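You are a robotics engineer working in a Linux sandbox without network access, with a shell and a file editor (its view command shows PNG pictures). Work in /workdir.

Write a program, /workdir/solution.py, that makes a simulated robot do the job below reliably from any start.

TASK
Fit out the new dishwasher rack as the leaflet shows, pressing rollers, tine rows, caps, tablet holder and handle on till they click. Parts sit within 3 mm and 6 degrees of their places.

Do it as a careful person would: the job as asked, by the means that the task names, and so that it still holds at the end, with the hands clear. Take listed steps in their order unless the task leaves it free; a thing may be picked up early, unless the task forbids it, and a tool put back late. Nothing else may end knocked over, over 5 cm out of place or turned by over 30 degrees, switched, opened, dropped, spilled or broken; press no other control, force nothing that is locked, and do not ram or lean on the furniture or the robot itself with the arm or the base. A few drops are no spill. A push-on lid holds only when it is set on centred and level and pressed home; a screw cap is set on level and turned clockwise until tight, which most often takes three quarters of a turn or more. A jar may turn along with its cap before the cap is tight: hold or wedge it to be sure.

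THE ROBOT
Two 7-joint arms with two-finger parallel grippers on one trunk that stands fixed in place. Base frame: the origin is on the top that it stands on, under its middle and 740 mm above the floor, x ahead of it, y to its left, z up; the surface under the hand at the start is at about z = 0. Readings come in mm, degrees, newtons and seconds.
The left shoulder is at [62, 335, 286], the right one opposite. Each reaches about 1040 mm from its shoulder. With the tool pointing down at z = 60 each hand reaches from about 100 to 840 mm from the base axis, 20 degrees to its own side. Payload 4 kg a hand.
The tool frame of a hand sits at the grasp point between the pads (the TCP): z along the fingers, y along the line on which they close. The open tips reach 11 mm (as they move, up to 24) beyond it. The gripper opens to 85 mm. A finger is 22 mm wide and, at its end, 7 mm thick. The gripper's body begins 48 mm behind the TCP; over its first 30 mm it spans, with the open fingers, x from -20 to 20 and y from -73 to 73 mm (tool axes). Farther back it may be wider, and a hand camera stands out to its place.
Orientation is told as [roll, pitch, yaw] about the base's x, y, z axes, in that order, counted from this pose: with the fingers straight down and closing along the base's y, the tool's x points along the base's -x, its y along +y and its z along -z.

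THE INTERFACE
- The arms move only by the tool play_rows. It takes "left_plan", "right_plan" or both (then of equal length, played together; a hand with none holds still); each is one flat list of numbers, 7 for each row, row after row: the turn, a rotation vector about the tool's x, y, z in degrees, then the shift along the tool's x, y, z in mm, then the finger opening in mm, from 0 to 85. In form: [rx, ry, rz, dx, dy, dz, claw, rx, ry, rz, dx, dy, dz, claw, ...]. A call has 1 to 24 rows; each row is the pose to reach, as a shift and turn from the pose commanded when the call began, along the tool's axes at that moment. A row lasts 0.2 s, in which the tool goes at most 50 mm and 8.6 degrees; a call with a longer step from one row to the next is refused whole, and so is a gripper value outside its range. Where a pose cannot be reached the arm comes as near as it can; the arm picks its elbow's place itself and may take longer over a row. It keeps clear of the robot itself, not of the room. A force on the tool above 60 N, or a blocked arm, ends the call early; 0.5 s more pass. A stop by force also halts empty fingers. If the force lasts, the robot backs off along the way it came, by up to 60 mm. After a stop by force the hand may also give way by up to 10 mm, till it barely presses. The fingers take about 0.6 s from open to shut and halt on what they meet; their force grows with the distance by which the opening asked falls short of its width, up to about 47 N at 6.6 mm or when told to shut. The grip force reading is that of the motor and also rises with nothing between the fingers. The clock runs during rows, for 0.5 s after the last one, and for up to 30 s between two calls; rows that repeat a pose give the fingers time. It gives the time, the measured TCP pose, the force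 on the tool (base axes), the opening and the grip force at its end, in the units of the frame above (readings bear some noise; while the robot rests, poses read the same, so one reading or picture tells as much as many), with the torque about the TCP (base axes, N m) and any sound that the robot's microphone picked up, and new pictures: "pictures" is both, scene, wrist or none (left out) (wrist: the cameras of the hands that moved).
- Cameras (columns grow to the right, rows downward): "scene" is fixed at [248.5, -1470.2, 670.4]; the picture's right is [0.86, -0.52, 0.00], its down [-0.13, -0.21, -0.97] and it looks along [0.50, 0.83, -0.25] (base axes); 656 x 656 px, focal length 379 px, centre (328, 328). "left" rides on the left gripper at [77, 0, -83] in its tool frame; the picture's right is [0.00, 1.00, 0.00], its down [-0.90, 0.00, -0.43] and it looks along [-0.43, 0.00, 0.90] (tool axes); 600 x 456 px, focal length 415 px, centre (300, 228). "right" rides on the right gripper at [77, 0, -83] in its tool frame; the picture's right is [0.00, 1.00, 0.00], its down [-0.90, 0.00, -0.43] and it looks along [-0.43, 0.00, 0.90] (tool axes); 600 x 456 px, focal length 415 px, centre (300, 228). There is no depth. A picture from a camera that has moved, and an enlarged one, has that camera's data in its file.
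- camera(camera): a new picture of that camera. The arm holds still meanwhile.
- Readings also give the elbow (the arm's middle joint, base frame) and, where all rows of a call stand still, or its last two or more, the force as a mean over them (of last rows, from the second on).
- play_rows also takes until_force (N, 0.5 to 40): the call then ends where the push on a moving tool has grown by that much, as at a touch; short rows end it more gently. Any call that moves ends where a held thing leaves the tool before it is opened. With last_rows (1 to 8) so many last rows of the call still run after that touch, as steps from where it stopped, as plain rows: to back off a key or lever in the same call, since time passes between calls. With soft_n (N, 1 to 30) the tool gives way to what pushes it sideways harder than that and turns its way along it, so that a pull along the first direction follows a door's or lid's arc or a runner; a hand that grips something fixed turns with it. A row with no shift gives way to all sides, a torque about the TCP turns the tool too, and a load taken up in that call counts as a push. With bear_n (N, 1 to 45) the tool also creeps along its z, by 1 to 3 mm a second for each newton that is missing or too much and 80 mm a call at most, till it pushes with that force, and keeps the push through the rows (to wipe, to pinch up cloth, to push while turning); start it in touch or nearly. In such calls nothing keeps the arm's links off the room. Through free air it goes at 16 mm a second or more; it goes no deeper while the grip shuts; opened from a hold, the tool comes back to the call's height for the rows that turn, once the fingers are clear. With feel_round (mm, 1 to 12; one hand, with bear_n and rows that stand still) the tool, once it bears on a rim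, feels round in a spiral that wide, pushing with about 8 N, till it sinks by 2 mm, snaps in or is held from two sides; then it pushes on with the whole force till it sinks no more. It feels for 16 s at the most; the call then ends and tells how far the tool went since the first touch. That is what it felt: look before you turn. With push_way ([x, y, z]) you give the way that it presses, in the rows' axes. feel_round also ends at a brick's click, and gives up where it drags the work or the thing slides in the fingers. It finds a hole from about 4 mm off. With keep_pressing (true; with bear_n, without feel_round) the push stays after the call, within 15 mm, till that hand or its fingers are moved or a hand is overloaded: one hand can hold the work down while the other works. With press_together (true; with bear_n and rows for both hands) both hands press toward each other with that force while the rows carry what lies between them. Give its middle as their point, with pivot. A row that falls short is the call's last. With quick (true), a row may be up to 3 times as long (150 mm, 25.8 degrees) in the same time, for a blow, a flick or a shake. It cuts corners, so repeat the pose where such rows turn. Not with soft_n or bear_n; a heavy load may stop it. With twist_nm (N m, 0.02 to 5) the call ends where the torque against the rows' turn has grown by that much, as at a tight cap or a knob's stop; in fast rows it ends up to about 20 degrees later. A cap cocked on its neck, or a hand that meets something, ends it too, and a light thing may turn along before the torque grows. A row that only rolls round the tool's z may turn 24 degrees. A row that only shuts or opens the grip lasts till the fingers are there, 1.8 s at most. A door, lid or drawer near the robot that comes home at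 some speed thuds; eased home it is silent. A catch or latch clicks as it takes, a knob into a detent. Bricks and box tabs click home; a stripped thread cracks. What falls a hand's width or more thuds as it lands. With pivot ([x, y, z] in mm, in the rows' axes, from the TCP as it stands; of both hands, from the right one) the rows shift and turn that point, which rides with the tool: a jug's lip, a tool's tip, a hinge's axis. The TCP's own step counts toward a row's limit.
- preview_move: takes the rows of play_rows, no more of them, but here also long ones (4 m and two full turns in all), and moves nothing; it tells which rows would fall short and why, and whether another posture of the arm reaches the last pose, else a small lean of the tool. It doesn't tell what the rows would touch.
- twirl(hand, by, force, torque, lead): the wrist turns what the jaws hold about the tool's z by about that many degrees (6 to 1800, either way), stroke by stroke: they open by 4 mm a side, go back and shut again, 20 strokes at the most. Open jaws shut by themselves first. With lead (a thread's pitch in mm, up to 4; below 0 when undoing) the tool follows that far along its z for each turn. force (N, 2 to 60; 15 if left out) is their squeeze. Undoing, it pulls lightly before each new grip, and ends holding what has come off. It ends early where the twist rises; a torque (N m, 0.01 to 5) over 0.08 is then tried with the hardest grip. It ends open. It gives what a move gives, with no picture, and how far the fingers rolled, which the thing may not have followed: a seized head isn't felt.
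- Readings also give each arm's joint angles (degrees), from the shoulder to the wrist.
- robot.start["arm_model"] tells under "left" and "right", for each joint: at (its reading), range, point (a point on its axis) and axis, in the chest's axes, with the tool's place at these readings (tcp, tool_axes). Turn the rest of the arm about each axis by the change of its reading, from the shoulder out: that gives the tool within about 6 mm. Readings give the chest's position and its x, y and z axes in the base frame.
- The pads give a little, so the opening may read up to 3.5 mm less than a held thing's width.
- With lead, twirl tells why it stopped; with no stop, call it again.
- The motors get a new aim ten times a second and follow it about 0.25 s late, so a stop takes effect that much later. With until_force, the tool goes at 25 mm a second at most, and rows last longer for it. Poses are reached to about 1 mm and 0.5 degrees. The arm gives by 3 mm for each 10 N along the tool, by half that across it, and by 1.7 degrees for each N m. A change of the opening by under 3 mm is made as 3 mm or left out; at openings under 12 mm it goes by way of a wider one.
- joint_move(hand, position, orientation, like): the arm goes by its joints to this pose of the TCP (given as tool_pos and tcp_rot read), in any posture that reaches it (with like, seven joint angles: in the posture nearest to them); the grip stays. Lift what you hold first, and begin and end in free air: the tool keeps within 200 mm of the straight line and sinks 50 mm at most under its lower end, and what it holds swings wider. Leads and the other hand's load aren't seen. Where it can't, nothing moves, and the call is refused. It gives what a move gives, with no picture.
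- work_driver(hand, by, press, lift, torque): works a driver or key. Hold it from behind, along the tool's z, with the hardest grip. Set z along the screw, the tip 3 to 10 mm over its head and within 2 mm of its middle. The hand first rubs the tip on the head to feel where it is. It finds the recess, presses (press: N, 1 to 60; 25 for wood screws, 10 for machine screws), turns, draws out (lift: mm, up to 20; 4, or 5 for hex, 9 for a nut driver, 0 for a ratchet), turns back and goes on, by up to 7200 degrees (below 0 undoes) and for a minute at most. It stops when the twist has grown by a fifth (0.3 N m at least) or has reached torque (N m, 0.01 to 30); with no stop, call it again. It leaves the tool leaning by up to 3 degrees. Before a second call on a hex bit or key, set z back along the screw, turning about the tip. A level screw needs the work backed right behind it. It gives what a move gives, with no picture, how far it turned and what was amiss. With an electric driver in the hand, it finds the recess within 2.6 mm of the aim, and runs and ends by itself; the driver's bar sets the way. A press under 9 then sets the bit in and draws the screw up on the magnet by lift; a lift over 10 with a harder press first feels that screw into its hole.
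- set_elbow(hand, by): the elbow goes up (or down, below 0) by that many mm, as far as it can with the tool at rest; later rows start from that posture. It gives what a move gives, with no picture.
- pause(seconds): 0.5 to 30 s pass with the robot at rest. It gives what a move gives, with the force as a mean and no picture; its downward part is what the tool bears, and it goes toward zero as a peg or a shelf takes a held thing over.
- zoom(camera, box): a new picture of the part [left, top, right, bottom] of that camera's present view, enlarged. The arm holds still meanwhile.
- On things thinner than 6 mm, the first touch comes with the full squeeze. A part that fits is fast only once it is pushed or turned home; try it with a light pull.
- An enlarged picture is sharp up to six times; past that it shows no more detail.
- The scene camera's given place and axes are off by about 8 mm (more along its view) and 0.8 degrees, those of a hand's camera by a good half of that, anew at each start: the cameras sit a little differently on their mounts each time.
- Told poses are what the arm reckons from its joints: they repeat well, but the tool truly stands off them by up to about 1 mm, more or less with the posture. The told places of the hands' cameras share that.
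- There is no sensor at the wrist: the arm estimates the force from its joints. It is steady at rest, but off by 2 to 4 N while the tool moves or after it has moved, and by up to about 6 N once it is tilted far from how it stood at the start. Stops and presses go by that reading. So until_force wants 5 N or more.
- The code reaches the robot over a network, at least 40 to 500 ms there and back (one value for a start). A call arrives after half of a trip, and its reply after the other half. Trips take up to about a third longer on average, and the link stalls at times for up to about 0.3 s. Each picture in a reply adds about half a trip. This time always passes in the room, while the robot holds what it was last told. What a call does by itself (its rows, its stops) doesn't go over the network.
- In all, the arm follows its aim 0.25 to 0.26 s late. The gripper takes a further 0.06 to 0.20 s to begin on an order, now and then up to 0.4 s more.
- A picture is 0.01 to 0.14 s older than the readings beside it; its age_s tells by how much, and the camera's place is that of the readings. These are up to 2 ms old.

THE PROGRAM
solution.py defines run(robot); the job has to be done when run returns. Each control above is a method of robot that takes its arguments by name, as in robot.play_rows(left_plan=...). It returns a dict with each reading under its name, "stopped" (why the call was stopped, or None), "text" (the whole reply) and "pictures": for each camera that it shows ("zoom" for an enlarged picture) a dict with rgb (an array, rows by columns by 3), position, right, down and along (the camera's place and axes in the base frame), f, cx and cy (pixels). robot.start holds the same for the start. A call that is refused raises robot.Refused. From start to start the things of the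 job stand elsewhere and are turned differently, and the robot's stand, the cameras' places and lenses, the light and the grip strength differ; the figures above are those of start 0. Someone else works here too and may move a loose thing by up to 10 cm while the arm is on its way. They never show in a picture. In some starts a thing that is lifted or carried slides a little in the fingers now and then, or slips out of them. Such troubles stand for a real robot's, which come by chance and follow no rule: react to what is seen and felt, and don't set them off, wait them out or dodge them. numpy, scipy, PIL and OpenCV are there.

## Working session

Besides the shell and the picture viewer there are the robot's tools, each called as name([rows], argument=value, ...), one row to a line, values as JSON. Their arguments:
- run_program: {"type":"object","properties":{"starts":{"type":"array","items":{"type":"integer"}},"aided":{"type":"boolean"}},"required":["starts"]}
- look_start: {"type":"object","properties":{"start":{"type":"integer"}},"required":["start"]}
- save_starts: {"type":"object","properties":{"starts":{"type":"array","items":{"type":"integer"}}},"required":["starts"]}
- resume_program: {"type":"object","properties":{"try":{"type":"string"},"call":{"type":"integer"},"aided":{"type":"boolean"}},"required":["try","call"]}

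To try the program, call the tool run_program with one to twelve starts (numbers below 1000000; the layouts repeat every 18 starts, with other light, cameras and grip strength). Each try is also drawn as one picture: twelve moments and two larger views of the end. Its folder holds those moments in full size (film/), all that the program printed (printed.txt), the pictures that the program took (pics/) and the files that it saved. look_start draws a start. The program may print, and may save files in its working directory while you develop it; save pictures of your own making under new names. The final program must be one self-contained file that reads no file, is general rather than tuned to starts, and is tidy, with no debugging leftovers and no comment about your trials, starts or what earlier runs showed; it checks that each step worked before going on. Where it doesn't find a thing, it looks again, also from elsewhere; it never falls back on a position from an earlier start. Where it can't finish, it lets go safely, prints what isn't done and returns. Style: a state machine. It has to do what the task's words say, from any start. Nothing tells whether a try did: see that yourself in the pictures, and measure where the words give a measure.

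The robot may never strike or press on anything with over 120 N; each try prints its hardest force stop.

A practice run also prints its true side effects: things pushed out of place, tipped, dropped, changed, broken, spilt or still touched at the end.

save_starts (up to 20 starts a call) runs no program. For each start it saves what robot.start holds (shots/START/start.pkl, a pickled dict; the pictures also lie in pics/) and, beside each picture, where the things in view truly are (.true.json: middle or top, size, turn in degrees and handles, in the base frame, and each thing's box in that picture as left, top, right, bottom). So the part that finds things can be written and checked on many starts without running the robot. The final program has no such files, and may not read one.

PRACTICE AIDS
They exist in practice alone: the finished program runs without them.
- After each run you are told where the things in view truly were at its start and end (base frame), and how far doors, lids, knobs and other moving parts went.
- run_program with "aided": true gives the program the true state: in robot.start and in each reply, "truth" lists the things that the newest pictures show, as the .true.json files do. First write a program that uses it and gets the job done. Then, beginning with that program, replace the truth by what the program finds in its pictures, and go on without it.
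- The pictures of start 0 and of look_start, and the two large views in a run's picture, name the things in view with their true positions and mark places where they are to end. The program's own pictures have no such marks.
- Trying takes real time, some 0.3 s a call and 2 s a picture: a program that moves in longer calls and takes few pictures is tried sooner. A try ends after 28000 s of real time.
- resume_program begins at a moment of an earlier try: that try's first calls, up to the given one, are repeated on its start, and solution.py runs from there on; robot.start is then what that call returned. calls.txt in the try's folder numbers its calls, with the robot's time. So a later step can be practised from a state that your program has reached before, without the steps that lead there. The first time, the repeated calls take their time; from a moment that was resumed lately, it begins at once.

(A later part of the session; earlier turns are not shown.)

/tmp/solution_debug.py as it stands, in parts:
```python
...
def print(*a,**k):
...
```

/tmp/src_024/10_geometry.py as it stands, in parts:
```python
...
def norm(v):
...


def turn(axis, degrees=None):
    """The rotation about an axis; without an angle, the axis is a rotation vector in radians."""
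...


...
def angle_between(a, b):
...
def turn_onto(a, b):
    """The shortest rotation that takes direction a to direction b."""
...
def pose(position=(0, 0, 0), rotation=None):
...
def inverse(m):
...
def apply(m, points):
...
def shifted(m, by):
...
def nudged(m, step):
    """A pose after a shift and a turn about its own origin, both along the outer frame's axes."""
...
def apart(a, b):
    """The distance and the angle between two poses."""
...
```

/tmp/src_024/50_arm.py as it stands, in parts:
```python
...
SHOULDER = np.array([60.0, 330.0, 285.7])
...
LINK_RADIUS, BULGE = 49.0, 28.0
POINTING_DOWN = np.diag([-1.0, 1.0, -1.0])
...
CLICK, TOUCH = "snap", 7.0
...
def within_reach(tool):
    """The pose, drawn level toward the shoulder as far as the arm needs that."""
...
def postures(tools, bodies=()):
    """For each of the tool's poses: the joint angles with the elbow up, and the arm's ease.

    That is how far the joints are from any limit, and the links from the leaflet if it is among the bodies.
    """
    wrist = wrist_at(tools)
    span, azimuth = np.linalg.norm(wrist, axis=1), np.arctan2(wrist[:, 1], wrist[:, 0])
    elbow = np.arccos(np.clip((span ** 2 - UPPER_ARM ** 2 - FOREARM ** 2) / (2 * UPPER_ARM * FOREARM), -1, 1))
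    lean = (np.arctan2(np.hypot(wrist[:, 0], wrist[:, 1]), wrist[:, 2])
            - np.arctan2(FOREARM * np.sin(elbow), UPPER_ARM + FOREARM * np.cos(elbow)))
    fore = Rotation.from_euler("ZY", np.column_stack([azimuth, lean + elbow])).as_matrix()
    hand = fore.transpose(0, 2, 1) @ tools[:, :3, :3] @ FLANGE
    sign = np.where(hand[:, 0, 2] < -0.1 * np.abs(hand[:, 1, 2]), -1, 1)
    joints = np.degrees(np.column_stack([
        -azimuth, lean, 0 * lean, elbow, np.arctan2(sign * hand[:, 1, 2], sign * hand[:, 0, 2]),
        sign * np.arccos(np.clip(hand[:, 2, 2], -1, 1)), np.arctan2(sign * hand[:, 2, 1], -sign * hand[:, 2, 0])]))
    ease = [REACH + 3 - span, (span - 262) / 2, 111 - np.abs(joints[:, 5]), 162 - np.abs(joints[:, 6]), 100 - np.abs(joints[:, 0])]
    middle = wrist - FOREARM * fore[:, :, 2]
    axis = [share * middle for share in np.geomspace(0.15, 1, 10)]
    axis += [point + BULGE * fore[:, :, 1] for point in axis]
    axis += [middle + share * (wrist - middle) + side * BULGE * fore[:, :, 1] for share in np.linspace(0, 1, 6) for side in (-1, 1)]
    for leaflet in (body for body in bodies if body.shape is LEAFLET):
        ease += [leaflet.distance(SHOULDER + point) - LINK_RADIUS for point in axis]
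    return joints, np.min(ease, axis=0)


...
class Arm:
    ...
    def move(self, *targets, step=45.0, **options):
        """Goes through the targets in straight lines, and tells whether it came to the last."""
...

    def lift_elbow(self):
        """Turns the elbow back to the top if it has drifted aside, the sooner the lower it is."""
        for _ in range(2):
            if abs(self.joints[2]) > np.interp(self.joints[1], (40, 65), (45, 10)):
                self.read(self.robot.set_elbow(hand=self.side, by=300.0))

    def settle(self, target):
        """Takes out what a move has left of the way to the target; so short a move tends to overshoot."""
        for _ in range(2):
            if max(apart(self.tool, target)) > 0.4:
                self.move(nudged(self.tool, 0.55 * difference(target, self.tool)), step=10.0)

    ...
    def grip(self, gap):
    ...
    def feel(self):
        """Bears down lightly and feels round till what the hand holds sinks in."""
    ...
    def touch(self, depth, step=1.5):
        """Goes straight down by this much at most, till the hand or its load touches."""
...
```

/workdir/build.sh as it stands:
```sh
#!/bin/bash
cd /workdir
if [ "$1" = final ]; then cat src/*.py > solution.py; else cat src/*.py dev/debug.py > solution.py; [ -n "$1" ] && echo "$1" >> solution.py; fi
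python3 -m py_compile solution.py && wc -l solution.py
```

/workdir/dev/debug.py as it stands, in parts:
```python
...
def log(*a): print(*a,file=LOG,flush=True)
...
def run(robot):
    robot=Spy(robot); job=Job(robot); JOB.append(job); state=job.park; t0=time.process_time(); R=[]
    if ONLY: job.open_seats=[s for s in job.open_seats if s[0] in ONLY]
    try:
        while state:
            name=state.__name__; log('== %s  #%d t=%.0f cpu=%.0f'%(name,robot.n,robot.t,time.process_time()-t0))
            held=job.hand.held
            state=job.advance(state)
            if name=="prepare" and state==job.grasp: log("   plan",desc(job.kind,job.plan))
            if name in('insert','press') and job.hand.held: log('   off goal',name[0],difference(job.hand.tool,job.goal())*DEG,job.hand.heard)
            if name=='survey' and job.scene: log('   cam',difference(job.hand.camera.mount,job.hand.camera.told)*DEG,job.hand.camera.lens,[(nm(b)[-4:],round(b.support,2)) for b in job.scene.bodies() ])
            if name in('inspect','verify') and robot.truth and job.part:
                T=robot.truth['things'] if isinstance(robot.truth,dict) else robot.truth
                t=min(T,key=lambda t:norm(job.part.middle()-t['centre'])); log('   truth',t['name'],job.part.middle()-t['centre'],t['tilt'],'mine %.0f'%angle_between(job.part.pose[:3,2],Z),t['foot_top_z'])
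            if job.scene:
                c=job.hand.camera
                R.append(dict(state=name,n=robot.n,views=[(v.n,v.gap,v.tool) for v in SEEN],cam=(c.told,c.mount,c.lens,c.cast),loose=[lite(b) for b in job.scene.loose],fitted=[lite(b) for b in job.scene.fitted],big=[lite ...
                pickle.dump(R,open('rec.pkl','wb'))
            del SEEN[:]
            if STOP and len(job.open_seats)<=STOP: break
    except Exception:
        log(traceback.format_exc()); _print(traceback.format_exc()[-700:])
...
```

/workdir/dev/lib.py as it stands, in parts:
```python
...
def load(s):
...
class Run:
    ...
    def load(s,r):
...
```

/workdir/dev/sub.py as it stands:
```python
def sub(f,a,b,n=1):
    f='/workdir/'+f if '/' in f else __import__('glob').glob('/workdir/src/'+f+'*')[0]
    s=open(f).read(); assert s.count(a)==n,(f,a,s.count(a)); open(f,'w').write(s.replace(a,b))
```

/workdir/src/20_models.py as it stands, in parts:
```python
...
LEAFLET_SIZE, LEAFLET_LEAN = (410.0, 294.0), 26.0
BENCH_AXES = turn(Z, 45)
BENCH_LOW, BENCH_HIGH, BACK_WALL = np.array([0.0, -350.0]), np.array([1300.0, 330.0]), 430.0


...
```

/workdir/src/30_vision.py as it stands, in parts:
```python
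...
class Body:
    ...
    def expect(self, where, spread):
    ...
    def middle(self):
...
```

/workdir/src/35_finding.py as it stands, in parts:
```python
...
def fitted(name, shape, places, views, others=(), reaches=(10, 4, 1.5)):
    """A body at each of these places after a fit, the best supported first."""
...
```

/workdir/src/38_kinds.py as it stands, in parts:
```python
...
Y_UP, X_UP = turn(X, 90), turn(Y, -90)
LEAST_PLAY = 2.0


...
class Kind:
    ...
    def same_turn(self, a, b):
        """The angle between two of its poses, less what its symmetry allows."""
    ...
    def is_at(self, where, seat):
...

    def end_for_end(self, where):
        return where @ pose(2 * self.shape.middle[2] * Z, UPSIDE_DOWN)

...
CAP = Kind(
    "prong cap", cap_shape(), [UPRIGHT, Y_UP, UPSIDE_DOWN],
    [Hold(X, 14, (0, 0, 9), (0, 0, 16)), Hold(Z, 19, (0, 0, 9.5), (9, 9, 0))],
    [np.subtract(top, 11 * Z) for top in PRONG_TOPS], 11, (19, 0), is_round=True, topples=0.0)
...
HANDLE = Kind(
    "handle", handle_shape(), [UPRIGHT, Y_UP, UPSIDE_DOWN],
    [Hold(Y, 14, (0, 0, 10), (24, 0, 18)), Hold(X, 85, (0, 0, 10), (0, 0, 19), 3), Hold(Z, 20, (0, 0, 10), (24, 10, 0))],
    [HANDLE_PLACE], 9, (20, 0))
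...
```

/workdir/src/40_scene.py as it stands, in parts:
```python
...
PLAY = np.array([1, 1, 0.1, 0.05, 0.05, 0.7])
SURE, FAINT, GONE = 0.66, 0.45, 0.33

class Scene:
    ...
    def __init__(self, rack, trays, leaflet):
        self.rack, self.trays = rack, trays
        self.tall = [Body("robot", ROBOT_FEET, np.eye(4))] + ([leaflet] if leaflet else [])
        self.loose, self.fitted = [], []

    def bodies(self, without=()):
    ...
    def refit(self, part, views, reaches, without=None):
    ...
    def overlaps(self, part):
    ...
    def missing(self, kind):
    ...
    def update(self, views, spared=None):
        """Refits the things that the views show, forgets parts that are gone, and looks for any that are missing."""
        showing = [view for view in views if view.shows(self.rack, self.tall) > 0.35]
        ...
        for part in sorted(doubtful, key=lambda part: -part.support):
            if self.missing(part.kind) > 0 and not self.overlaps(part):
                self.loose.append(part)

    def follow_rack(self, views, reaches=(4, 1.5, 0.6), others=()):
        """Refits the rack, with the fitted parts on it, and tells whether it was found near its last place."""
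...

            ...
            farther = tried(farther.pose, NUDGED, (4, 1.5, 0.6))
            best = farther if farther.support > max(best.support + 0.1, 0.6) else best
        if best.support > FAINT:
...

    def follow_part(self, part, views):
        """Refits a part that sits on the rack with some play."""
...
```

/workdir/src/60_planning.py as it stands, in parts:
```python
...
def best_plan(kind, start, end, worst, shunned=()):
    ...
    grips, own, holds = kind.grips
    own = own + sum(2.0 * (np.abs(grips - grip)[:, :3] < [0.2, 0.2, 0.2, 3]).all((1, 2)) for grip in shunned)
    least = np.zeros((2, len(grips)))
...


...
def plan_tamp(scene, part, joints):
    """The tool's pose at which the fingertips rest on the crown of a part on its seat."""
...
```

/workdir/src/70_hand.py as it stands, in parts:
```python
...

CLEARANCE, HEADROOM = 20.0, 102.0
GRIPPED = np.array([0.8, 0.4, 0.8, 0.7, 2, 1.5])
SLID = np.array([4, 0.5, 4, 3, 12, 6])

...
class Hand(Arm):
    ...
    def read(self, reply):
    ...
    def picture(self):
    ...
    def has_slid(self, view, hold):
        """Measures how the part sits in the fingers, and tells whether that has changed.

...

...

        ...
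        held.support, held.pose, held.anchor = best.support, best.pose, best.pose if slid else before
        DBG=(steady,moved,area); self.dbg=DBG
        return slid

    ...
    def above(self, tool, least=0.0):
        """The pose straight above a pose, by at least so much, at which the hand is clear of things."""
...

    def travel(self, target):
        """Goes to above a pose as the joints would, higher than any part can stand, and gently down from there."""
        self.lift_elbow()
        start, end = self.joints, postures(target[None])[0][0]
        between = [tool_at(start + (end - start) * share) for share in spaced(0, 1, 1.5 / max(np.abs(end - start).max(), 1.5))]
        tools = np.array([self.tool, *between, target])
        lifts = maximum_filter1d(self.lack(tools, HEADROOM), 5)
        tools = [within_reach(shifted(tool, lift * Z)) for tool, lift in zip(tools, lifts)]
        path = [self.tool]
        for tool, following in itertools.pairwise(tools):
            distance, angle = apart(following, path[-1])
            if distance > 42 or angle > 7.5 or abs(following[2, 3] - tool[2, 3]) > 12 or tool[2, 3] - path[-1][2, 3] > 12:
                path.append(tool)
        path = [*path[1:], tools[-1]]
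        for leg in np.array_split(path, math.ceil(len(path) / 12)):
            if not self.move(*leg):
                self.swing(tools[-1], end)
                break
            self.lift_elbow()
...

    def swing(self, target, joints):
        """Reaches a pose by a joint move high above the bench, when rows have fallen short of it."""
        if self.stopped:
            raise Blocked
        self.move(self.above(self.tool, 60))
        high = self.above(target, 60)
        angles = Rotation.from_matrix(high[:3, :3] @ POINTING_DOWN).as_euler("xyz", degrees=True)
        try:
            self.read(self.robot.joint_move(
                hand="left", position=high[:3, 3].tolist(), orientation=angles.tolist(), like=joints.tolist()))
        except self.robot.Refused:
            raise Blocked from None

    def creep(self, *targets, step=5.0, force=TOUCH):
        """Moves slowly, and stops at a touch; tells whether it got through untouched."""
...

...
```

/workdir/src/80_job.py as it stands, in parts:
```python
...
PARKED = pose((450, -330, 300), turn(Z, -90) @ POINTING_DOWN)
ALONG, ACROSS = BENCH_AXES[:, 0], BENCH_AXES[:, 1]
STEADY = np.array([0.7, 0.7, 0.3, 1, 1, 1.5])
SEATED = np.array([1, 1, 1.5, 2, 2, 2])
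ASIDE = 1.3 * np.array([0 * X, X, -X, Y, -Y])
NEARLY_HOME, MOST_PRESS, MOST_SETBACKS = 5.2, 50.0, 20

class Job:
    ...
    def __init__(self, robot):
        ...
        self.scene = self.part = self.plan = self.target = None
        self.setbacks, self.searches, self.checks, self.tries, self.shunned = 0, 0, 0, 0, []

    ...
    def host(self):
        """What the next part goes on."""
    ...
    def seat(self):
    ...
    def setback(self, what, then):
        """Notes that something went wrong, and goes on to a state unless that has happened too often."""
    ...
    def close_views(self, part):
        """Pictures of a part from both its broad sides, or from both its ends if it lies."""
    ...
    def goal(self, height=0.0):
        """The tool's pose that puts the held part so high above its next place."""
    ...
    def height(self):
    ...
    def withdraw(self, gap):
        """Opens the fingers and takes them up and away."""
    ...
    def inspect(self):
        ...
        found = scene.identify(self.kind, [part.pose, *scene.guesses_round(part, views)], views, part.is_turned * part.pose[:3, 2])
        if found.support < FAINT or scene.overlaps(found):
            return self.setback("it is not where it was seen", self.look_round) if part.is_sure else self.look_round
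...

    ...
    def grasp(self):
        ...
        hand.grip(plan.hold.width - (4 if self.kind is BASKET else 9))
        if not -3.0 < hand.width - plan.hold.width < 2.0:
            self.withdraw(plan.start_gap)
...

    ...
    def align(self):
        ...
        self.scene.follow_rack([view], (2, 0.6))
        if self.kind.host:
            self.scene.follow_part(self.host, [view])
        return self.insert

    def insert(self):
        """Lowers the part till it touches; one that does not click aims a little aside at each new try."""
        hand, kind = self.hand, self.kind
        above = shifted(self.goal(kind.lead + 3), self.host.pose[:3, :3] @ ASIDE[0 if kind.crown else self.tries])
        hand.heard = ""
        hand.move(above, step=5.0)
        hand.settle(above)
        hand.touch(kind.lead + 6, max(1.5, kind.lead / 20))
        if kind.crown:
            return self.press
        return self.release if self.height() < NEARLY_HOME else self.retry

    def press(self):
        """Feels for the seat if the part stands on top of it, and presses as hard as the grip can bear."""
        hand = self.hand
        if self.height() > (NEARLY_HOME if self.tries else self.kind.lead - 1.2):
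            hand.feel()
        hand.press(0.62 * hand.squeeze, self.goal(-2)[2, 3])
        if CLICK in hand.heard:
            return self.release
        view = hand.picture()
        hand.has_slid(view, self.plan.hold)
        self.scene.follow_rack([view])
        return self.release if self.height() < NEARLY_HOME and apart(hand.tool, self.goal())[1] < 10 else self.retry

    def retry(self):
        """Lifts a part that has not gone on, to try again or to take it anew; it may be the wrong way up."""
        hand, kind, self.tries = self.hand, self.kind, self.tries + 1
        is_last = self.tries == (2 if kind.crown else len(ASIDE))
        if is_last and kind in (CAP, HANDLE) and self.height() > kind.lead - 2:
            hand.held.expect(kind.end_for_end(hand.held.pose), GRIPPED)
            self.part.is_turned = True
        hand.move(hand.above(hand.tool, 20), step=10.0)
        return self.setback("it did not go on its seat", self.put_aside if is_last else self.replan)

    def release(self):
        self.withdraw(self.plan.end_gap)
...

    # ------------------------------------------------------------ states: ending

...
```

```bash
cd /workdir; cat > /tmp/e1.py <<'EOF'
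exec(open('dev/sub.py').read())
sub('70',"        DBG=(steady,moved,area); self.dbg=DBG\n","")
s=open('src/70_hand.py').read()
a=s.index("    def travel(self, target):"); b=s.index("    def creep(self")
s=s[:a]+'''    def travel(self, target):
        """Goes by its joints to above a pose, higher than any part can stand, and gently down from there."""
        end = postures(target[None])[0][0]
        legs = 1 + int((np.abs(end - self.joints) / LONGEST_LEG).max())
        joints = np.linspace(self.joints, end, 12 * legs + 1)
        tools = np.array([self.tool, *map(tool_at, joints[1:-1]), target])
        lack, ticks = self.lack(tools, HEADROOM), np.arange(len(tools))
        lifts = lack + maximum_filter1d(lack - np.interp(ticks, ticks[::12], lack[::12]), 25)
        way = [within_reach(shifted(tool, lift * Z)) for tool, lift in zip(tools[::12], lifts[::12])]
        if lifts[0] > 3:
            self.move(way[0])
        for tool, like in zip(way[1:], joints[12::12]):
            if self.stopped and lifts[0] > 3 or not self.swing(tool, like):
                raise Blocked
        if apart(self.tool, target)[0] > 3 and not self.creep(target):
            raise Blocked

'''+s[b:]
s=s.replace('''        if lifts[0] > 3:
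            self.move(way[0])
        for tool, like in zip(way[1:], joints[12::12]):
            if self.stopped and lifts[0] > 3 or not self.swing(tool, like):
                raise Blocked
''','''        if lifts[0] > 3 and not self.move(way[0]) and self.stopped:
            raise Blocked
        if not all(self.swing(tool, like) for tool, like in zip(way[1:], joints[12::12])):
            raise Blocked
''')
s=s.replace("CLEARANCE, HEADROOM = 20.0, 102.0\n","CLEARANCE, HEADROOM = 20.0, 102.0\nLONGEST_LEG = np.array([45, 45, 45, 45, 50, 45, 100])\n")
open('src/70_hand.py','w').write(s)
s=open('src/50_arm.py').read()
a=s.index("    def lift_elbow(self):"); b=s.index("    def settle(self")
s=s[:a]+'''    def swing(self, target, joints):
        """Goes to a pose by a joint move, in the posture nearest to these angles, and tells whether it came there."""
        angles = Rotation.from_matrix(target[:3, :3] @ POINTING_DOWN).as_euler("xyz", degrees=True)
        try:
            self.read(self.robot.joint_move(
                hand=self.side, position=target[:3, 3].tolist(), orientation=angles.tolist(), like=joints.tolist()))
        except self.robot.Refused:
            return self.move(target)
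        return not self.stopped

'''+s[b:]
open('src/50_arm.py','w').write(s)
sub('50','''    That is how far the joints are from any limit, and the links from the leaflet if it is among the bodies.''',
'''    That is how far the joints are from any limit, and the links from the wall and from a leaflet among the bodies.''')
sub('50','''    for leaflet in (body''','''    ease += [BACK_WALL - LINK_RADIUS - (SHOULDER + point) @ ACROSS for point in axis[-12:]]
    for leaflet in (body''')
sub('80','''ALONG, ACROSS = BENCH_AXES[:, 0], BENCH_AXES[:, 1]\n''','')
sub('20','''BENCH_AXES = turn(Z, 45)\n''','''BENCH_AXES = turn(Z, 45)\nALONG, ACROSS = BENCH_AXES[:, 0], BENCH_AXES[:, 1]\n''')
sub('60','''sum(2.0 * (np.abs(grips - grip)[:, :3] < [0.2, 0.2, 0.2, 3]).all((1, 2)) for grip in shunned)''',
'''sum(3.5 * (np.abs(grips - grip)[:, :3] < [0.25, 0.25, 0.25, 5]).all((1, 2)) for grip in shunned)''')
sub('80','''hand.width - plan.hold.width < 2.0''','''hand.width - plan.hold.width < 2.5''')

s=open('src/80_job.py').read()
a=s.index("        if self.kind.host:\n            self.scene.follow_part"); b=s.index("    # ------------------------------------------------------------ states: ending")
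s=s[:a]+'''        if self.kind.host:
            self.scene.follow_part(self.host, [view])
        hand.heard = ""
        return self.press_on if self.kind.crown else self.ease_in

    def press_on(self):
        """Lowers the part till it touches, feels for the seat if need be, and presses as hard as the grip can bear."""
        hand, lead = self.hand, self.kind.lead
        hand.move(self.goal(lead + 3), step=5.0)
        hand.settle(self.goal(lead + 3))
        hand.touch(lead + 6)
        if self.height() > (NEARLY_HOME if self.tries else lead - 1.2):
            hand.feel()
        hand.press(0.55 * hand.squeeze, self.goal(-1.5)[2, 3])
        if CLICK in hand.heard:
            return self.release
        view = hand.picture()
        hand.has_slid(view, self.plan.hold)
        self.scene.follow_rack([view])
        return self.release if self.kind.stands_on(hand.tool @ hand.held.pose, self.seat()) else self.retry

    def ease_in(self):
        """Dips a corner of a part that does not click into its seat, draws it against the walls, rights and lowers it."""
        hand, kind, axes = self.hand, self.kind, self.scene.rack.pose[:3, :3]
        upright = self.host.pose @ self.target
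        tilted = nudged(upright, np.r_[0, 0, 0, axes @ DIP])

        def tool(where, aside, height):
            lift = upright[2, 3] + kind.lead + height - apply(where, kind.shape.skin)[:, 2].min()
            return shifted(where, axes @ (aside, aside, lift)) @ inverse(hand.held.pose)

        hand.move(tool(tilted, 2.5, 4), step=8.0)
        hand.settle(tool(tilted, 2.5, 4))
        if (hand.creep(tool(tilted, 2.5, -4), step=1.5) and hand.move(tool(tilted, -1.3, -4), step=1.5)
                and hand.creep(tool(upright, -1.3, -4), step=3.0, force=12.0)):
            hand.move(tool(upright, 0, -4), step=3.0)
            for _ in range(2):
                if self.height() > 2:
                    hand.touch(self.height() + 3, max(1.5, kind.lead / 20))
        return self.release if self.height() < 3 else self.retry

    def retry(self):
        """Lifts a part that has not gone on, to try again or to take it anew; it may be the wrong way up."""
        hand, kind, self.tries = self.hand, self.kind, self.tries + 1
        is_last = self.tries == (2 if kind.crown else 3)
        if is_last and kind in (CAP, HANDLE) and self.height() > kind.lead - 2:
            hand.held.expect(kind.end_for_end(hand.held.pose), GRIPPED)
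            self.part.is_turned = True
        hand.move(hand.above(hand.tool, 20), step=10.0)
        return self.setback("it did not go on its seat", self.put_aside if is_last else self.replan)

    def release(self):
        self.part.pose, self.tamps = self.host.pose @ self.target, 0
        self.withdraw(self.plan.end_gap)
        return self.count if CLICK in self.hand.heard else self.verify

    def verify(self):
        """Looks how a part that has not clicked sits on its seat."""
        scene, part, kind = self.scene, self.part, self.kind
        views = self.close_views(part)[1]
        scene.follow_rack(views, (2, 0.6), [part])
        part.expect(part.pose, SEATED)
        scene.refit(part, views, (3, 1.2, 0.6))
        if part.support > GONE and kind.crown and self.tamps < 2 and kind.stands_on(part.pose, self.seat()):
            return self.tamp
        if part.support > GONE and kind.is_at(part.pose, self.seat()):
            return self.count
        scene.loose.append(part)
        self.shunned += [self.plan.grip] if self.plan else []
        return self.setback("it is not home", self.inspect)

    def tamp(self):
        """Presses the part home from above with the fingertips."""
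        hand, gap, self.tamps = self.hand, self.kind.crown[1], self.tamps + 1
        self.part.pose = self.host.pose @ self.target
        tool = plan_tamp(self.scene, self.part, hand.joints)
        hand.grip(gap)
        hand.travel(hand.above(tool, 20))
        hand.creep(shifted(tool, 10 * Z))
        hand.touch(13)
        hand.press(MOST_PRESS, tool[2, 3] - 3)
        self.withdraw(gap)
        return self.count if CLICK in hand.heard else self.verify

    def count(self):
        """Takes the part as fitted."""
        scene, part = self.scene, self.part
        print(f"fitted a {self.kind.name}")
        if self.kind.crown:
            part.pose = self.host.pose @ self.target
        part.seat = inverse(scene.rack.pose) @ part.pose
        scene.fitted.append(part)
        self.taken_seats[part] = self.open_seats.pop(0)
        self.setbacks, self.searches, self.tamps, self.shunned = 0, 0, 0, []
        return self.choose

'''+s[b:]
open('src/80_job.py','w').write(s)
EOF
python3 /tmp/e1.py; grep -n "is_home\|part.seat\|\.seat\b" src/*.py
```

```text
src/30_vision.py:179:        self.is_sure, self.is_turned, self.setbacks, self.seat = False, False, 0, None
src/40_scene.py:190:            part.seat = inverse(self.rack.pose) @ part.pose
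src/40_scene.py:196:            part.pose = where @ part.seat
src/80_job.py:82:    def is_home(self, part, views):
src/80_job.py:84:        part.expect(self.scene.rack.pose @ part.seat, SEATED)
src/80_job.py:178:        if self.kind.is_at(self.part.pose, self.seat()):
src/80_job.py:182:        plan = plan_move(self.scene, self.part, self.seat(), self.shunned)
src/80_job.py:237:        seat = self.seat() if to_seat else None
src/80_job.py:296:        return self.release if self.kind.stands_on(hand.tool @ hand.held.pose, self.seat()) else self.retry
src/80_job.py:340:        if part.support > GONE and kind.crown and self.tamps < 2 and kind.stands_on(part.pose, self.seat()):
src/80_job.py:342:        if part.support > GONE and kind.is_at(part.pose, self.seat()):
src/80_job.py:367:        part.seat = inverse(scene.rack.pose) @ part.pose
src/80_job.py:381:            if not (self.is_home(part, views) or self.is_home(part, self.close_views(part)[1])):
```

```bash
cd /workdir; cat > /tmp/e2.py <<'EOF'
exec(open('dev/sub.py').read())
sub('38','LEAST_PLAY = 2.0\n','LEAST_PLAY, NEARLY_HOME = 2.0, 5.2\n')
sub('38','''    def end_for_end(self''','''    def stands_on(self, where, seat):
        """Whether it is so far onto a seat, and so true to it, that a push from above will take it home."""
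        off = apply(where, self.shape.middle) - apply(seat, self.shape.middle)
        righted = pose(rotation=turn_onto(where[:3, 2], Z) @ where[:3, :3])
        return (norm(off[:2]) < 2.5 and -3 < off[2] < NEARLY_HOME
                and angle_between(where[:3, 2], Z) < 10 and self.same_turn(righted, seat) < 4)

    def end_for_end(self''')
sub('80','''ASIDE = 1.3 * np.array([0 * X, X, -X, Y, -Y])
NEARLY_HOME, MOST_PRESS, MOST_SETBACKS = 5.2, 50.0, 20''','''DIP = np.radians([4.6, -8.0, 0.0])
MOST_PRESS, MOST_TAMPS, MOST_SETBACKS = 50.0, 2, 20''')
sub('80','''self.setbacks, self.searches, self.checks, self.tries, self.shunned = 0, 0, 0, 0, []''','''self.setbacks, self.searches, self.checks, self.tries, self.tamps, self.shunned = 0, 0, 0, 0, 0, []''')
sub('80','''        if part.support > GONE and kind.crown and self.tamps < 2 and kind.stands_on(part.pose, self.seat()):
            return self.tamp
        if part.support > GONE and kind.is_at(part.pose, self.seat()):
            return self.count
''','''        if part.support > GONE and self.on_seat():
            return self.on_seat()
''')
sub('80','''        scene, part, kind = self.scene, self.part, self.kind
        views = self.close''','''        scene, part = self.scene, self.part
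        views = self.close''')
sub('80','''        if self.kind.is_at(self.part.pose, self.seat()):
            self.scene.loose.remove(self.part)
            self.hand.heard, self.target = "", self.open_seats[0][1]
            return self.tamp if self.kind.crown else self.verify
''','''        if self.on_seat():
            self.scene.loose.remove(self.part)
            self.hand.heard, self.target = "", self.open_seats[0][1]
            return self.on_seat()
''')
sub('80','''    def is_home(self, part, views):''','''    def on_seat(self):
        """The state that comes next if the part is on its seat, and None if it is not."""
        if self.kind.crown and self.tamps < MOST_TAMPS:
            return self.tamp if self.kind.stands_on(self.part.pose, self.seat()) else None
        return self.count if self.kind.is_at(self.part.pose, self.seat()) else None

    def is_home(self, part, views):''')
sub('80','''        if found.support < FAINT or scene.overlaps(found):''','''        if found.support < (FAINT if part.is_sure else DOUBTLESS) or scene.overlaps(found):''')
sub('40','SURE, FAINT, GONE = 0.66, 0.45, 0.33','SURE, DOUBTLESS, FAINT, GONE = 0.66, 0.56, 0.45, 0.33')
sub('dev/debug.py',"if name in('insert','press') and job.hand.held: log('   off goal',name[0]","if name in('ease_in','press_on') and job.hand.held: log('   off goal',name[0]")
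sub('dev/debug.py',"if name in('inspect','verify') and","if name in('inspect','verify','count') and")
EOF
python3 /tmp/e2.py; grep -h "fit level" runs/024_*/log.txt | awk '{for(i=1;i<=NF;i++) if($i=="sup") print $3,$4,$(i+1)}' | sort -k1,1 -k3,3n | awk '{k=$1; n[k]++; if(n[k]<=12) s[k]=s[k]" "$NF} END{for(k in n) print k,n[k],s[k]}'
```

```text
tablet 6  0.94 0.95 0.96 0.97 0.98 0.98
roller 79  0.67 0.67 0.71 0.72 0.72 0.73 0.73 0.74 0.74 0.74 0.74 0.75
prong 192  0.64 0.67 0.67 0.67 0.67 0.72 0.74 0.75 0.75 0.75 0.75 0.76
handle 46  0.85 0.85 0.88 0.88 0.89 0.90 0.90 0.90 0.90 0.91 0.91 0.91
cutlery 9  0.88 0.88 0.88 0.89 0.92 0.97 0.97 0.98 0.98
tine 62  0.80 0.81 0.82 0.83 0.83 0.85 0.85 0.86 0.86 0.86 0.87 0.87
```

```bash
cd /workdir; ls shots | tr '\n' ' '; python3 - <<'EOF'
import json,glob,numpy as np,collections
out=collections.defaultdict(list)
for d in sorted(glob.glob('shots/*')):
    for f in glob.glob(d+'/pics/*.true.json'):
        T=json.load(open(f)); T=T['things'] if isinstance(T,dict) else T
        for t in T:
            c=t.get('centre') or t.get('top')
            if c is None: continue
            out[t['name']].append(((c[0]+c[1])/2**.5,(c[1]-c[0])/2**.5,np.hypot(c[0]-60,c[1]-330)))
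for k,v in out.items():
    v=np.array(v); print(k,len(v),v.min(0).round(),v.max(0).round())
EOF
```

```text
0 1 10 11 12 13 14 15 16 17 2 3 4 5 6 7 8 9 wire rack frame 54 [ 573. -154.  398.] [635. -39. 475.]
cutlery holder 54 [ 809. -107.  599.] [844. -66. 635.]
cutlery divider 54 [ 892. -107.  672.] [928. -70. 711.]
tine row 216 [ 206. -290.  168.] [273.  38. 481.]
rack handle 54 [210. -93. 130.] [447.  64. 284.]
roller clip 213 [ 805. -301.  672.] [1098.   -6.  958.]
prong cap 216 [ 307. -318.  221.] [437.  18. 518.]
tablet holder 3 [989. -27. 745.] [989. -27. 745.]
```

```bash
cd /workdir; cat > /tmp/e3.py <<'EOF'
exec(open('dev/sub.py').read())
sub('40','SURE, DOUBTLESS, FAINT, GONE = 0.66, 0.56, 0.45, 0.33','SURE, LIKELY, FAINT, GONE = 0.66, 0.6, 0.45, 0.33')
sub('40','self.loose, self.fitted = [], []','self.loose, self.fitted, self.ruled_out = [], [], []')
sub('40','''            if self.missing(part.kind) > 0 and not self.overlaps(part):''','''            is_new = all(other.kind is not part.kind or norm(other.middle() - part.middle()) > 20 for other in self.ruled_out)
            if is_new and self.missing(part.kind) > 0 and not self.overlaps(part):''')
sub('40','max(best.support + 0.1, 0.6)','max(best.support + 0.1, LIKELY)')
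sub('80','''(FAINT if part.is_sure else DOUBTLESS) or scene.overlaps(found):
''','''(FAINT if part.is_sure else LIKELY) or scene.overlaps(found):
            scene.ruled_out += [] if part.is_sure else [part]
''')
EOF
python3 /tmp/e3.py; ./build.sh STOP=0
```

```text
2225 solution.py
```

run_program(starts=[3,5,7,12,13,16], aided=true)

```text
start 3: the program ran to its end; ended at 2071 s after 1097 calls; force stops 0; side effects: none; picture: runs/026_start3/film.png
truly, at the start (base frame, mm): wire rack frame middle [463.0, 385.0, 44.0], turned 45.0 degrees; cutlery holder middle [663.0, 529.0, 35.0], turned 45.0 degrees; cutlery divider middle [722.0, 589.0, 45.0], turned 45.0 degrees; tine row middle [371.0, -10.0, 30.0], turned 45.0 degrees; tine row middle [334.0, 26.0, 30.0], turned 45.0 degrees; tine row middle [298.0, 63.0, 30.0], turned 45.0 degrees; tine row middle [261.0, 100.0, 30.0], turned 45.0 degrees; rack handle middle [198.0, 168.0, 13.0], turned 55.0 degrees; roller clip middle [764.0, 410.0, 21.0], turned 45.0 degrees; roller clip middle [802.0, 449.0, 21.0], turned 45.0 degrees; roller clip middle [841.0, 488.0, 21.0], turned 45.0 degrees; roller clip middle [800.0, 708.0, 9.0], turned -143.0 degrees; prong cap middle [451.0, 62.0, 11.0], turned -125.0 degrees; prong cap middle [445.0, 117.0, 11.0], turned -137.0 degrees; prong cap middle [342.0, 190.0, 11.0], turned 80.0 degrees; prong cap middle [281.0, 202.0, 11.0], turned 72.0 degrees
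truly, at the end (base frame, mm): wire rack frame middle [460.0, 385.0, 44.0], turned 45.0 degrees; cutlery holder middle [498.0, 478.0, 41.0], turned 45.0 degrees; cutlery divider middle [499.0, 479.0, 55.0], turned 46.0 degrees; tine row middle [380.0, 401.0, 36.0], turned 45.0 degrees; tine row middle [411.0, 370.0, 36.0], turned 45.0 degrees; tine row middle [443.0, 339.0, 36.0], turned 45.0 degrees; tine row middle [474.0, 308.0, 36.0], turned 45.0 degrees; rack handle middle [533.0, 313.0, 63.0], turned 45.0 degrees; roller clip middle [399.0, 232.0, 19.0], turned 45.0 degrees; roller clip middle [305.0, 325.0, 19.0], turned -134.0 degrees; roller clip middle [613.0, 448.0, 19.0], turned -134.0 degrees; roller clip middle [519.0, 541.0, 19.0], turned 45.0 degrees; prong cap middle [418.0, 494.0, 87.0], turned -31.0 degrees; prong cap middle [395.0, 470.0, 87.0], turned -29.0 degrees; prong cap middle [347.0, 421.0, 87.0], turned 90.0 degrees; prong cap middle [323.0, 397.0, 87.0], turned 33.0 degrees
fitted a roller clip
fitted a roller clip
fitted a roller clip
fitted a roller clip
fitted a tine row
fitted a tine row
fitted a tine row
fitted a tine row
fitted a prong cap
fitted a prong cap
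fitted a prong cap
fitted a prong cap
fitted a prong cap
fitted a prong cap
fitted a tablet holder
fitted a cutlery holder
fitted a cutlery divider
fitted a handle
the rack is fitted out

start 5: the program ran to its end; ended at 1064 s after 458 calls; force stops 0; side effects: none; picture: runs/026_start5/film.png
truly, at the start (base frame, mm): wire rack frame middle [499.0, 370.0, 44.0], turned -60.0 degrees; cutlery holder middle [650.0, 544.0, 35.0], turned 43.0 degrees; cutlery divider middle [711.0, 602.0, 45.0], turned 43.0 degrees; tine row middle [371.0, -10.0, 30.0], turned 45.0 degrees; tine row middle [334.0, 26.0, 30.0], turned 45.0 degrees; tine row middle [298.0, 63.0, 30.0], turned 45.0 degrees; tine row middle [230.0, 134.0, 13.0], turned 170.0 degrees; rack handle middle [143.0, 198.0, 9.0], turned -133.0 degrees; roller clip middle [747.0, 422.0, 21.0], turned 43.0 degrees; roller clip middle [787.0, 460.0, 21.0], turned 43.0 degrees; roller clip middle [827.0, 498.0, 21.0], turned 43.0 degrees; roller clip middle [896.0, 538.0, 13.0], turned -150.0 degrees; prong cap middle [385.0, 180.0, 11.0], turned 134.0 degrees; prong cap middle [474.0, 134.0, 7.0], turned -41.0 degrees; prong cap middle [424.0, 79.0, 11.0], turned -17.0 degrees; prong cap middle [312.0, 219.0, 11.0], turned 50.0 degrees
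truly, at the end (base frame, mm): wire rack frame middle [499.0, 370.0, 44.0], turned -60.0 degrees; cutlery holder middle [650.0, 544.0, 35.0], turned 43.0 degrees; cutlery divider middle [711.0, 602.0, 45.0], turned 43.0 degrees; tine row middle [371.0, -10.0, 30.0], turned 45.0 degrees; tine row middle [334.0, 26.0, 30.0], turned 45.0 degrees; tine row middle [298.0, 63.0, 30.0], turned 45.0 degrees; tine row middle [230.0, 134.0, 13.0], turned 170.0 degrees; rack handle middle [143.0, 198.0, 9.0], turned -133.0 degrees; roller clip middle [367.0, 469.0, 19.0], turned 120.0 degrees; roller clip middle [481.0, 535.0, 19.0], turned -60.0 degrees; roller clip middle [521.0, 206.0, 19.0], turned 121.0 degrees; roller clip middle [896.0, 537.0, 13.0], turned -60.0 degrees; parts tray middle [743.0, 550.0, 6.0], turned 43.0 degrees; tea towel middle [931.0, 838.0, 12.0], its own corners [[933.0, 639.0, 1.0], [1092.0, 824.0, 1.0], [930.0, 1018.0, 1.0], [768.0, 852.0, 1.0]], 48% lying open
roller clip: it has moved
roller clip: it is not where it was seen
roller clip: it is not where it was seen
fitted a roller clip
fitted a roller clip
fitted a roller clip
roller clip: no way to take it was found
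roller clip: no way to take it was found
roller clip: no way to take it was found
roller clip: no way to take it was found
roller clip: no way to take it was found
roller clip: no way to take it was found
roller clip: no way to take it was found
roller clip: no way to take it was found
roller clip: no way to take it was found
roller clip: no way to take it was found
roller clip: no way to take it was found
roller clip: no way to take it was found
roller clip: no way to take it was found
roller clip: no way to take it was found
roller clip: no way to take it was found
roller clip: no way to take it was found
roller clip: no way to take it was found
roller clip: no way to take it was found
roller clip: no way to take it was found
roller clip: no way to take it was found
roller clip: no way to take it was found
stopping: too many setbacks
not fitted: roller clip, tine row, tine row, tine row, tine row, prong cap, prong cap, prong cap, prong cap, prong cap, prong cap, tablet holder, cutlery holder, cutlery divider, handle

start 7: the program ran to its end; ended at 1319 s after 660 calls; force stops 0; side effects: none; picture: runs/026_start7/film.png
truly, at the start (base frame, mm): wire rack frame middle [459.0, 400.0, 44.0], turned 41.0 degrees; cutlery holder middle [663.0, 529.0, 35.0], turned 45.0 degrees; cutlery divider middle [723.0, 588.0, 45.0], turned 45.0 degrees; tine row middle [371.0, -11.0, 30.0], turned 45.0 degrees; tine row middle [334.0, 26.0, 30.0], turned 45.0 degrees; tine row middle [298.0, 63.0, 30.0], turned 45.0 degrees; tine row middle [261.0, 100.0, 30.0], turned 45.0 degrees; rack handle middle [198.0, 127.0, 15.0], turned 45.0 degrees; roller clip middle [764.0, 410.0, 21.0], turned 45.0 degrees; roller clip middle [803.0, 449.0,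 21.0], turned 45.0 degrees; roller clip middle [841.0, 488.0, 21.0], turned 45.0 degrees; roller clip middle [965.0, 544.0, 9.0], turned 60.0 degrees; prong cap middle [460.0, 95.0, 11.0], turned 168.0 degrees; prong cap middle [423.0, 133.0, 11.0], turned -93.0 degrees; prong cap middle [451.0, 57.0, 11.0], turned -160.0 degrees; tablet holder middle [718.0, 680.0, 18.0], turned 161.0 degrees
truly, at the end (base frame, mm): wire rack frame middle [461.0, 401.0, 44.0], turned 42.0 degrees; cutlery holder middle [663.0, 529.0, 35.0], turned 45.0 degrees; cutlery divider middle [723.0, 588.0, 45.0], turned 45.0 degrees; tine row middle [371.0, -11.0, 30.0], turned 45.0 degrees; tine row middle [412.0, 389.0, 36.0], turned -138.0 degrees; tine row middle [441.0, 356.0, 36.0], turned -138.0 degrees; tine row middle [470.0, 323.0, 36.0], turned 42.0 degrees; rack handle middle [198.0, 127.0, 15.0], turned 45.0 degrees; roller clip middle [390.0, 252.0, 19.0], turned 42.0 degrees; roller clip middle [302.0, 351.0, 19.0], turned -138.0 degrees; roller clip middle [617.0, 454.0, 19.0], turned -138.0 degrees; roller clip middle [530.0, 553.0, 19.0], turned 42.0 degrees; prong cap middle [421.0, 133.0, 11.0], turned 178.0 degrees; prong cap middle [451.0, 55.0, 11.0], turned -71.0 degrees; parts tray middle [311.0, 92.0, 6.0], turned 45.0 degrees
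fitted a roller clip
fitted a roller clip
fitted a roller clip
fitted a roller clip
fitted a tine row
fitted a tine row
fitted a tine row
tine row: the way was blocked
tine row: the way was blocked
tine row: the way was blocked
tine row: the way was blocked
tine row: the way was blocked
tine row: the way was blocked
tine row: the way was blocked
tine row: the way was blocked
tine row: the way was blocked
tine row: the way was blocked
tine row: the way was blocked
tine row: the way was blocked
tine row: the way was blocked
tine row: the way was blocked
tine row: the way was blocked
tine row: the way was blocked
tine row: the way was blocked
tine row: the way was blocked
tine row: the way was blocked
tine row: the way was blocked
tine row: the way was blocked
stopping: too many setbacks
not fitted: tine row, prong cap, prong cap, prong cap, prong cap, prong cap, prong cap, tablet holder, cutlery holder, cutlery divider, handle

start 12: the program ran to its end; ended at 2225 s after 1218 calls; force stops 0; side effects: none; picture: runs/026_start12/film.png
truly, at the start (base frame, mm): wire rack frame middle [530.0, 338.0, 44.0], turned 115.0 degrees; cutlery holder middle [663.0, 529.0, 35.0], turned 45.0 degrees; cutlery divider middle [722.0, 589.0, 45.0], turned 45.0 degrees; tine row middle [391.0, -19.0, 30.0], turned 47.0 degrees; tine row middle [353.0, 17.0, 30.0], turned 47.0 degrees; tine row middle [119.0, 173.0, 9.0], turned 40.0 degrees; tine row middle [319.0, 59.0, 12.0], turned -144.0 degrees; rack handle middle [245.0, 114.0, 13.0], turned 42.0 degrees; roller clip middle [764.0, 410.0, 21.0], turned 45.0 degrees; roller clip middle [802.0, 449.0, 21.0], turned 45.0 degrees; roller clip middle [841.0, 488.0, 21.0], turned 45.0 degrees;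 roller clip middle [901.0, 558.0, 21.0], turned 120.0 degrees; prong cap middle [483.0, 93.0, 11.0], turned -50.0 degrees; prong cap middle [415.0, 132.0, 11.0], turned 108.0 degrees; prong cap middle [279.0, 304.0, 7.0], turned -116.0 degrees; prong cap middle [373.0, 134.0, 11.0], turned 0.0 degrees
truly, at the end (base frame, mm): wire rack frame middle [539.0, 351.0, 44.0], turned 113.0 degrees; cutlery holder middle [468.0, 421.0, 41.0], turned -68.0 degrees; cutlery divider middle [467.0, 421.0, 55.0], turned 112.0 degrees; tine row middle [574.0, 317.0, 36.0], turned 113.0 degrees; tine row middle [615.0, 334.0, 36.0], turned 113.0 degrees; tine row middle [534.0, 300.0, 36.0], turned -67.0 degrees; tine row middle [493.0, 283.0, 36.0], turned -67.0 degrees; rack handle middle [634.0, 390.0, 63.0], turned 113.0 degrees; roller clip middle [656.0, 235.0, 19.0], turned 113.0 degrees; roller clip middle [534.0, 184.0, 19.0], turned 113.0 degrees; roller clip middle [539.0, 516.0, 19.0], turned -68.0 degrees; roller clip middle [417.0, 465.0, 19.0], turned 112.0 degrees; prong cap middle [422.0, 354.0, 87.0], turned 36.0 degrees; prong cap middle [435.0, 323.0, 87.0], turned 22.0 degrees; prong cap middle [488.0, 197.0, 87.0], turned -97.0 degrees; prong cap middle [448.0, 292.0, 87.0], turned -128.0 degrees
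fitted a roller clip
fitted a roller clip
roller clip: it did not go on its seat
fitted a roller clip
fitted a roller clip
fitted a tine row
fitted a tine row
tine row: it slipped out
fitted a tine row
tine row: it slid in the fingers
fitted a tine row
fitted a prong cap
fitted a prong cap
fitted a prong cap
fitted a prong cap
fitted a prong cap
fitted a prong cap
tablet holder: it did not go on its seat
fitted a tablet holder
fitted a cutlery holder
fitted a cutlery divider
fitted a handle
the rack is fitted out

start 13: the program ran to its end; ended at 2698 s after 1232 calls; force stops 0; side effects: none; picture: runs/026_start13/film.png
truly, at the start (base frame, mm): wire rack frame middle [503.0, 353.0, 44.0], turned 45.0 degrees; cutlery holder middle [652.0, 539.0, 35.0], turned 45.0 degrees; cutlery divider middle [712.0, 598.0, 45.0], turned 45.0 degrees; tine row middle [371.0, -10.0, 30.0], turned 45.0 degrees; tine row middle [334.0, 26.0, 30.0], turned 45.0 degrees; tine row middle [298.0, 63.0, 30.0], turned 45.0 degrees; tine row middle [265.0, 117.0, 12.0], turned 39.0 degrees; rack handle middle [129.0, 220.0, 9.0], turned -154.0 degrees; roller clip middle [752.0, 420.0, 21.0], turned 45.0 degrees; roller clip middle [791.0, 459.0, 21.0], turned 45.0 degrees; roller clip middle [830.0, 497.0, 21.0], turned 45.0 degrees; roller clip middle [767.0, 708.0, 21.0], turned -11.0 degrees; prong cap middle [473.0, 71.0, 11.0], turned 74.0 degrees; prong cap middle [283.0, 247.0, 11.0], turned 78.0 degrees; prong cap middle [474.0, 24.0, 7.0], turned -135.0 degrees; prong cap middle [437.0, 99.0, 11.0], turned -49.0 degrees
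truly, at the end (base frame, mm): wire rack frame middle [488.0, 346.0, 44.0], turned 36.0 degrees; cutlery holder middle [541.0, 430.0, 41.0], turned 36.0 degrees; cutlery divider middle [542.0, 431.0, 55.0], turned 35.0 degrees; tine row middle [437.0, 339.0, 36.0], turned 36.0 degrees; tine row middle [463.0, 303.0, 36.0], turned 36.0 degrees; tine row middle [489.0, 267.0, 36.0], turned 36.0 degrees; tine row middle [412.0, 375.0, 36.0], turned -144.0 degrees; rack handle middle [548.0, 262.0, 63.0], turned 36.0 degrees; roller clip middle [402.0, 205.0, 19.0], turned 36.0 degrees; roller clip middle [325.0, 312.0, 19.0], turned -145.0 degrees; roller clip middle [649.0, 383.0, 19.0], turned -144.0 degrees; roller clip middle [572.0, 490.0, 19.0], turned 36.0 degrees; prong cap middle [437.0, 440.0, 87.0], turned -40.0 degrees; prong cap middle [355.0, 380.0, 87.0], turned -64.0 degrees; prong cap middle [465.0, 460.0, 87.0], turned 52.0 degrees; prong cap middle [410.0, 420.0, 87.0], turned -39.0 degrees
fitted a roller clip
fitted a roller clip
fitted a roller clip
fitted a roller clip
fitted a tine row
fitted a tine row
fitted a tine row
fitted a tine row
prong cap: it lies otherwise than it seemed
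fitted a prong cap
fitted a prong cap
fitted a prong cap
fitted a prong cap
fitted a prong cap
fitted a prong cap
tablet holder: it did not go on its seat
tablet holder: it did not go on its seat
tablet holder: it did not go on its seat
fitted a tablet holder
fitted a cutlery holder
fitted a cutlery divider
handle: it has moved
handle: it has moved
fitted a handle
the rack is fitted out

start 16: the program ran to its end; ended at 2458 s after 1391 calls; force stops 0; side effects: none; picture: runs/026_start16/film.png
truly, at the start (base frame, mm): wire rack frame middle [494.0, 360.0, 44.0], turned -134.0 degrees; cutlery holder middle [663.0, 529.0, 35.0], turned 45.0 degrees; cutlery divider middle [722.0, 589.0, 45.0], turned 45.0 degrees; tine row middle [371.0, -10.0, 30.0], turned 45.0 degrees; tine row middle [334.0, 26.0, 30.0], turned 45.0 degrees; tine row middle [298.0, 63.0, 30.0], turned 45.0 degrees; tine row middle [261.0, 100.0, 30.0], turned 45.0 degrees; rack handle middle [146.0, 204.0, 9.0], turned 12.0 degrees; roller clip middle [764.0, 410.0, 21.0], turned 45.0 degrees; roller clip middle [802.0, 449.0, 21.0], turned 45.0 degrees; roller clip middle [841.0, 488.0, 21.0], turned 45.0 degrees; roller clip middle [827.0, 690.0, 9.0], turned -146.0 degrees; prong cap middle [427.0, 83.0, 11.0], turned 108.0 degrees; prong cap middle [324.0, 230.0, 11.0], turned -101.0 degrees; prong cap middle [298.0, 187.0, 11.0], turned 118.0 degrees; prong cap middle [385.0, 208.0, 7.0], turned 128.0 degrees
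truly, at the end (base frame, mm): wire rack frame middle [493.0, 376.0, 44.0], turned -131.0 degrees; cutlery holder middle [462.0, 281.0, 41.0], turned -131.0 degrees; cutlery divider middle [462.0, 279.0, 55.0], turned 50.0 degrees; tine row middle [574.0, 365.0, 36.0], turned -131.0 degrees; tine row middle [541.0, 394.0, 36.0], turned -131.0 degrees; tine row middle [508.0, 423.0, 36.0], turned -131.0 degrees; tine row middle [474.0, 451.0, 36.0], turned -131.0 degrees; rack handle middle [415.0, 443.0, 63.0], turned -131.0 degrees; roller clip middle [544.0, 532.0, 19.0], turned -131.0 degrees; roller clip middle [644.0, 446.0, 19.0], turned -131.0 degrees; roller clip middle [345.0, 303.0, 19.0], turned -131.0 degrees; roller clip middle [445.0, 216.0, 19.0], turned -131.0 degrees; prong cap middle [542.0, 270.0, 87.0], turned -131.0 degrees; prong cap middle [653.0, 398.0, 87.0], turned 108.0 degrees; prong cap middle [609.0, 347.0, 87.0], turned -146.0 degrees; prong cap middle [631.0, 373.0, 87.0], turned 153.0 degrees
fitted a roller clip
fitted a roller clip
fitted a roller clip
fitted a roller clip
fitted a tine row
fitted a tine row
fitted a tine row
fitted a tine row
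fitted a prong cap
fitted a prong cap
fitted a prong cap
fitted a prong cap
fitted a prong cap
fitted a prong cap
fitted a tablet holder
cutlery holder: it did not go on its seat
cutlery holder: the rack was not where it had been
cutlery holder: it could not be brought to its seat
fitted a cutlery holder
fitted a cutlery divider
fitted a handle
the rack is fitted out
```

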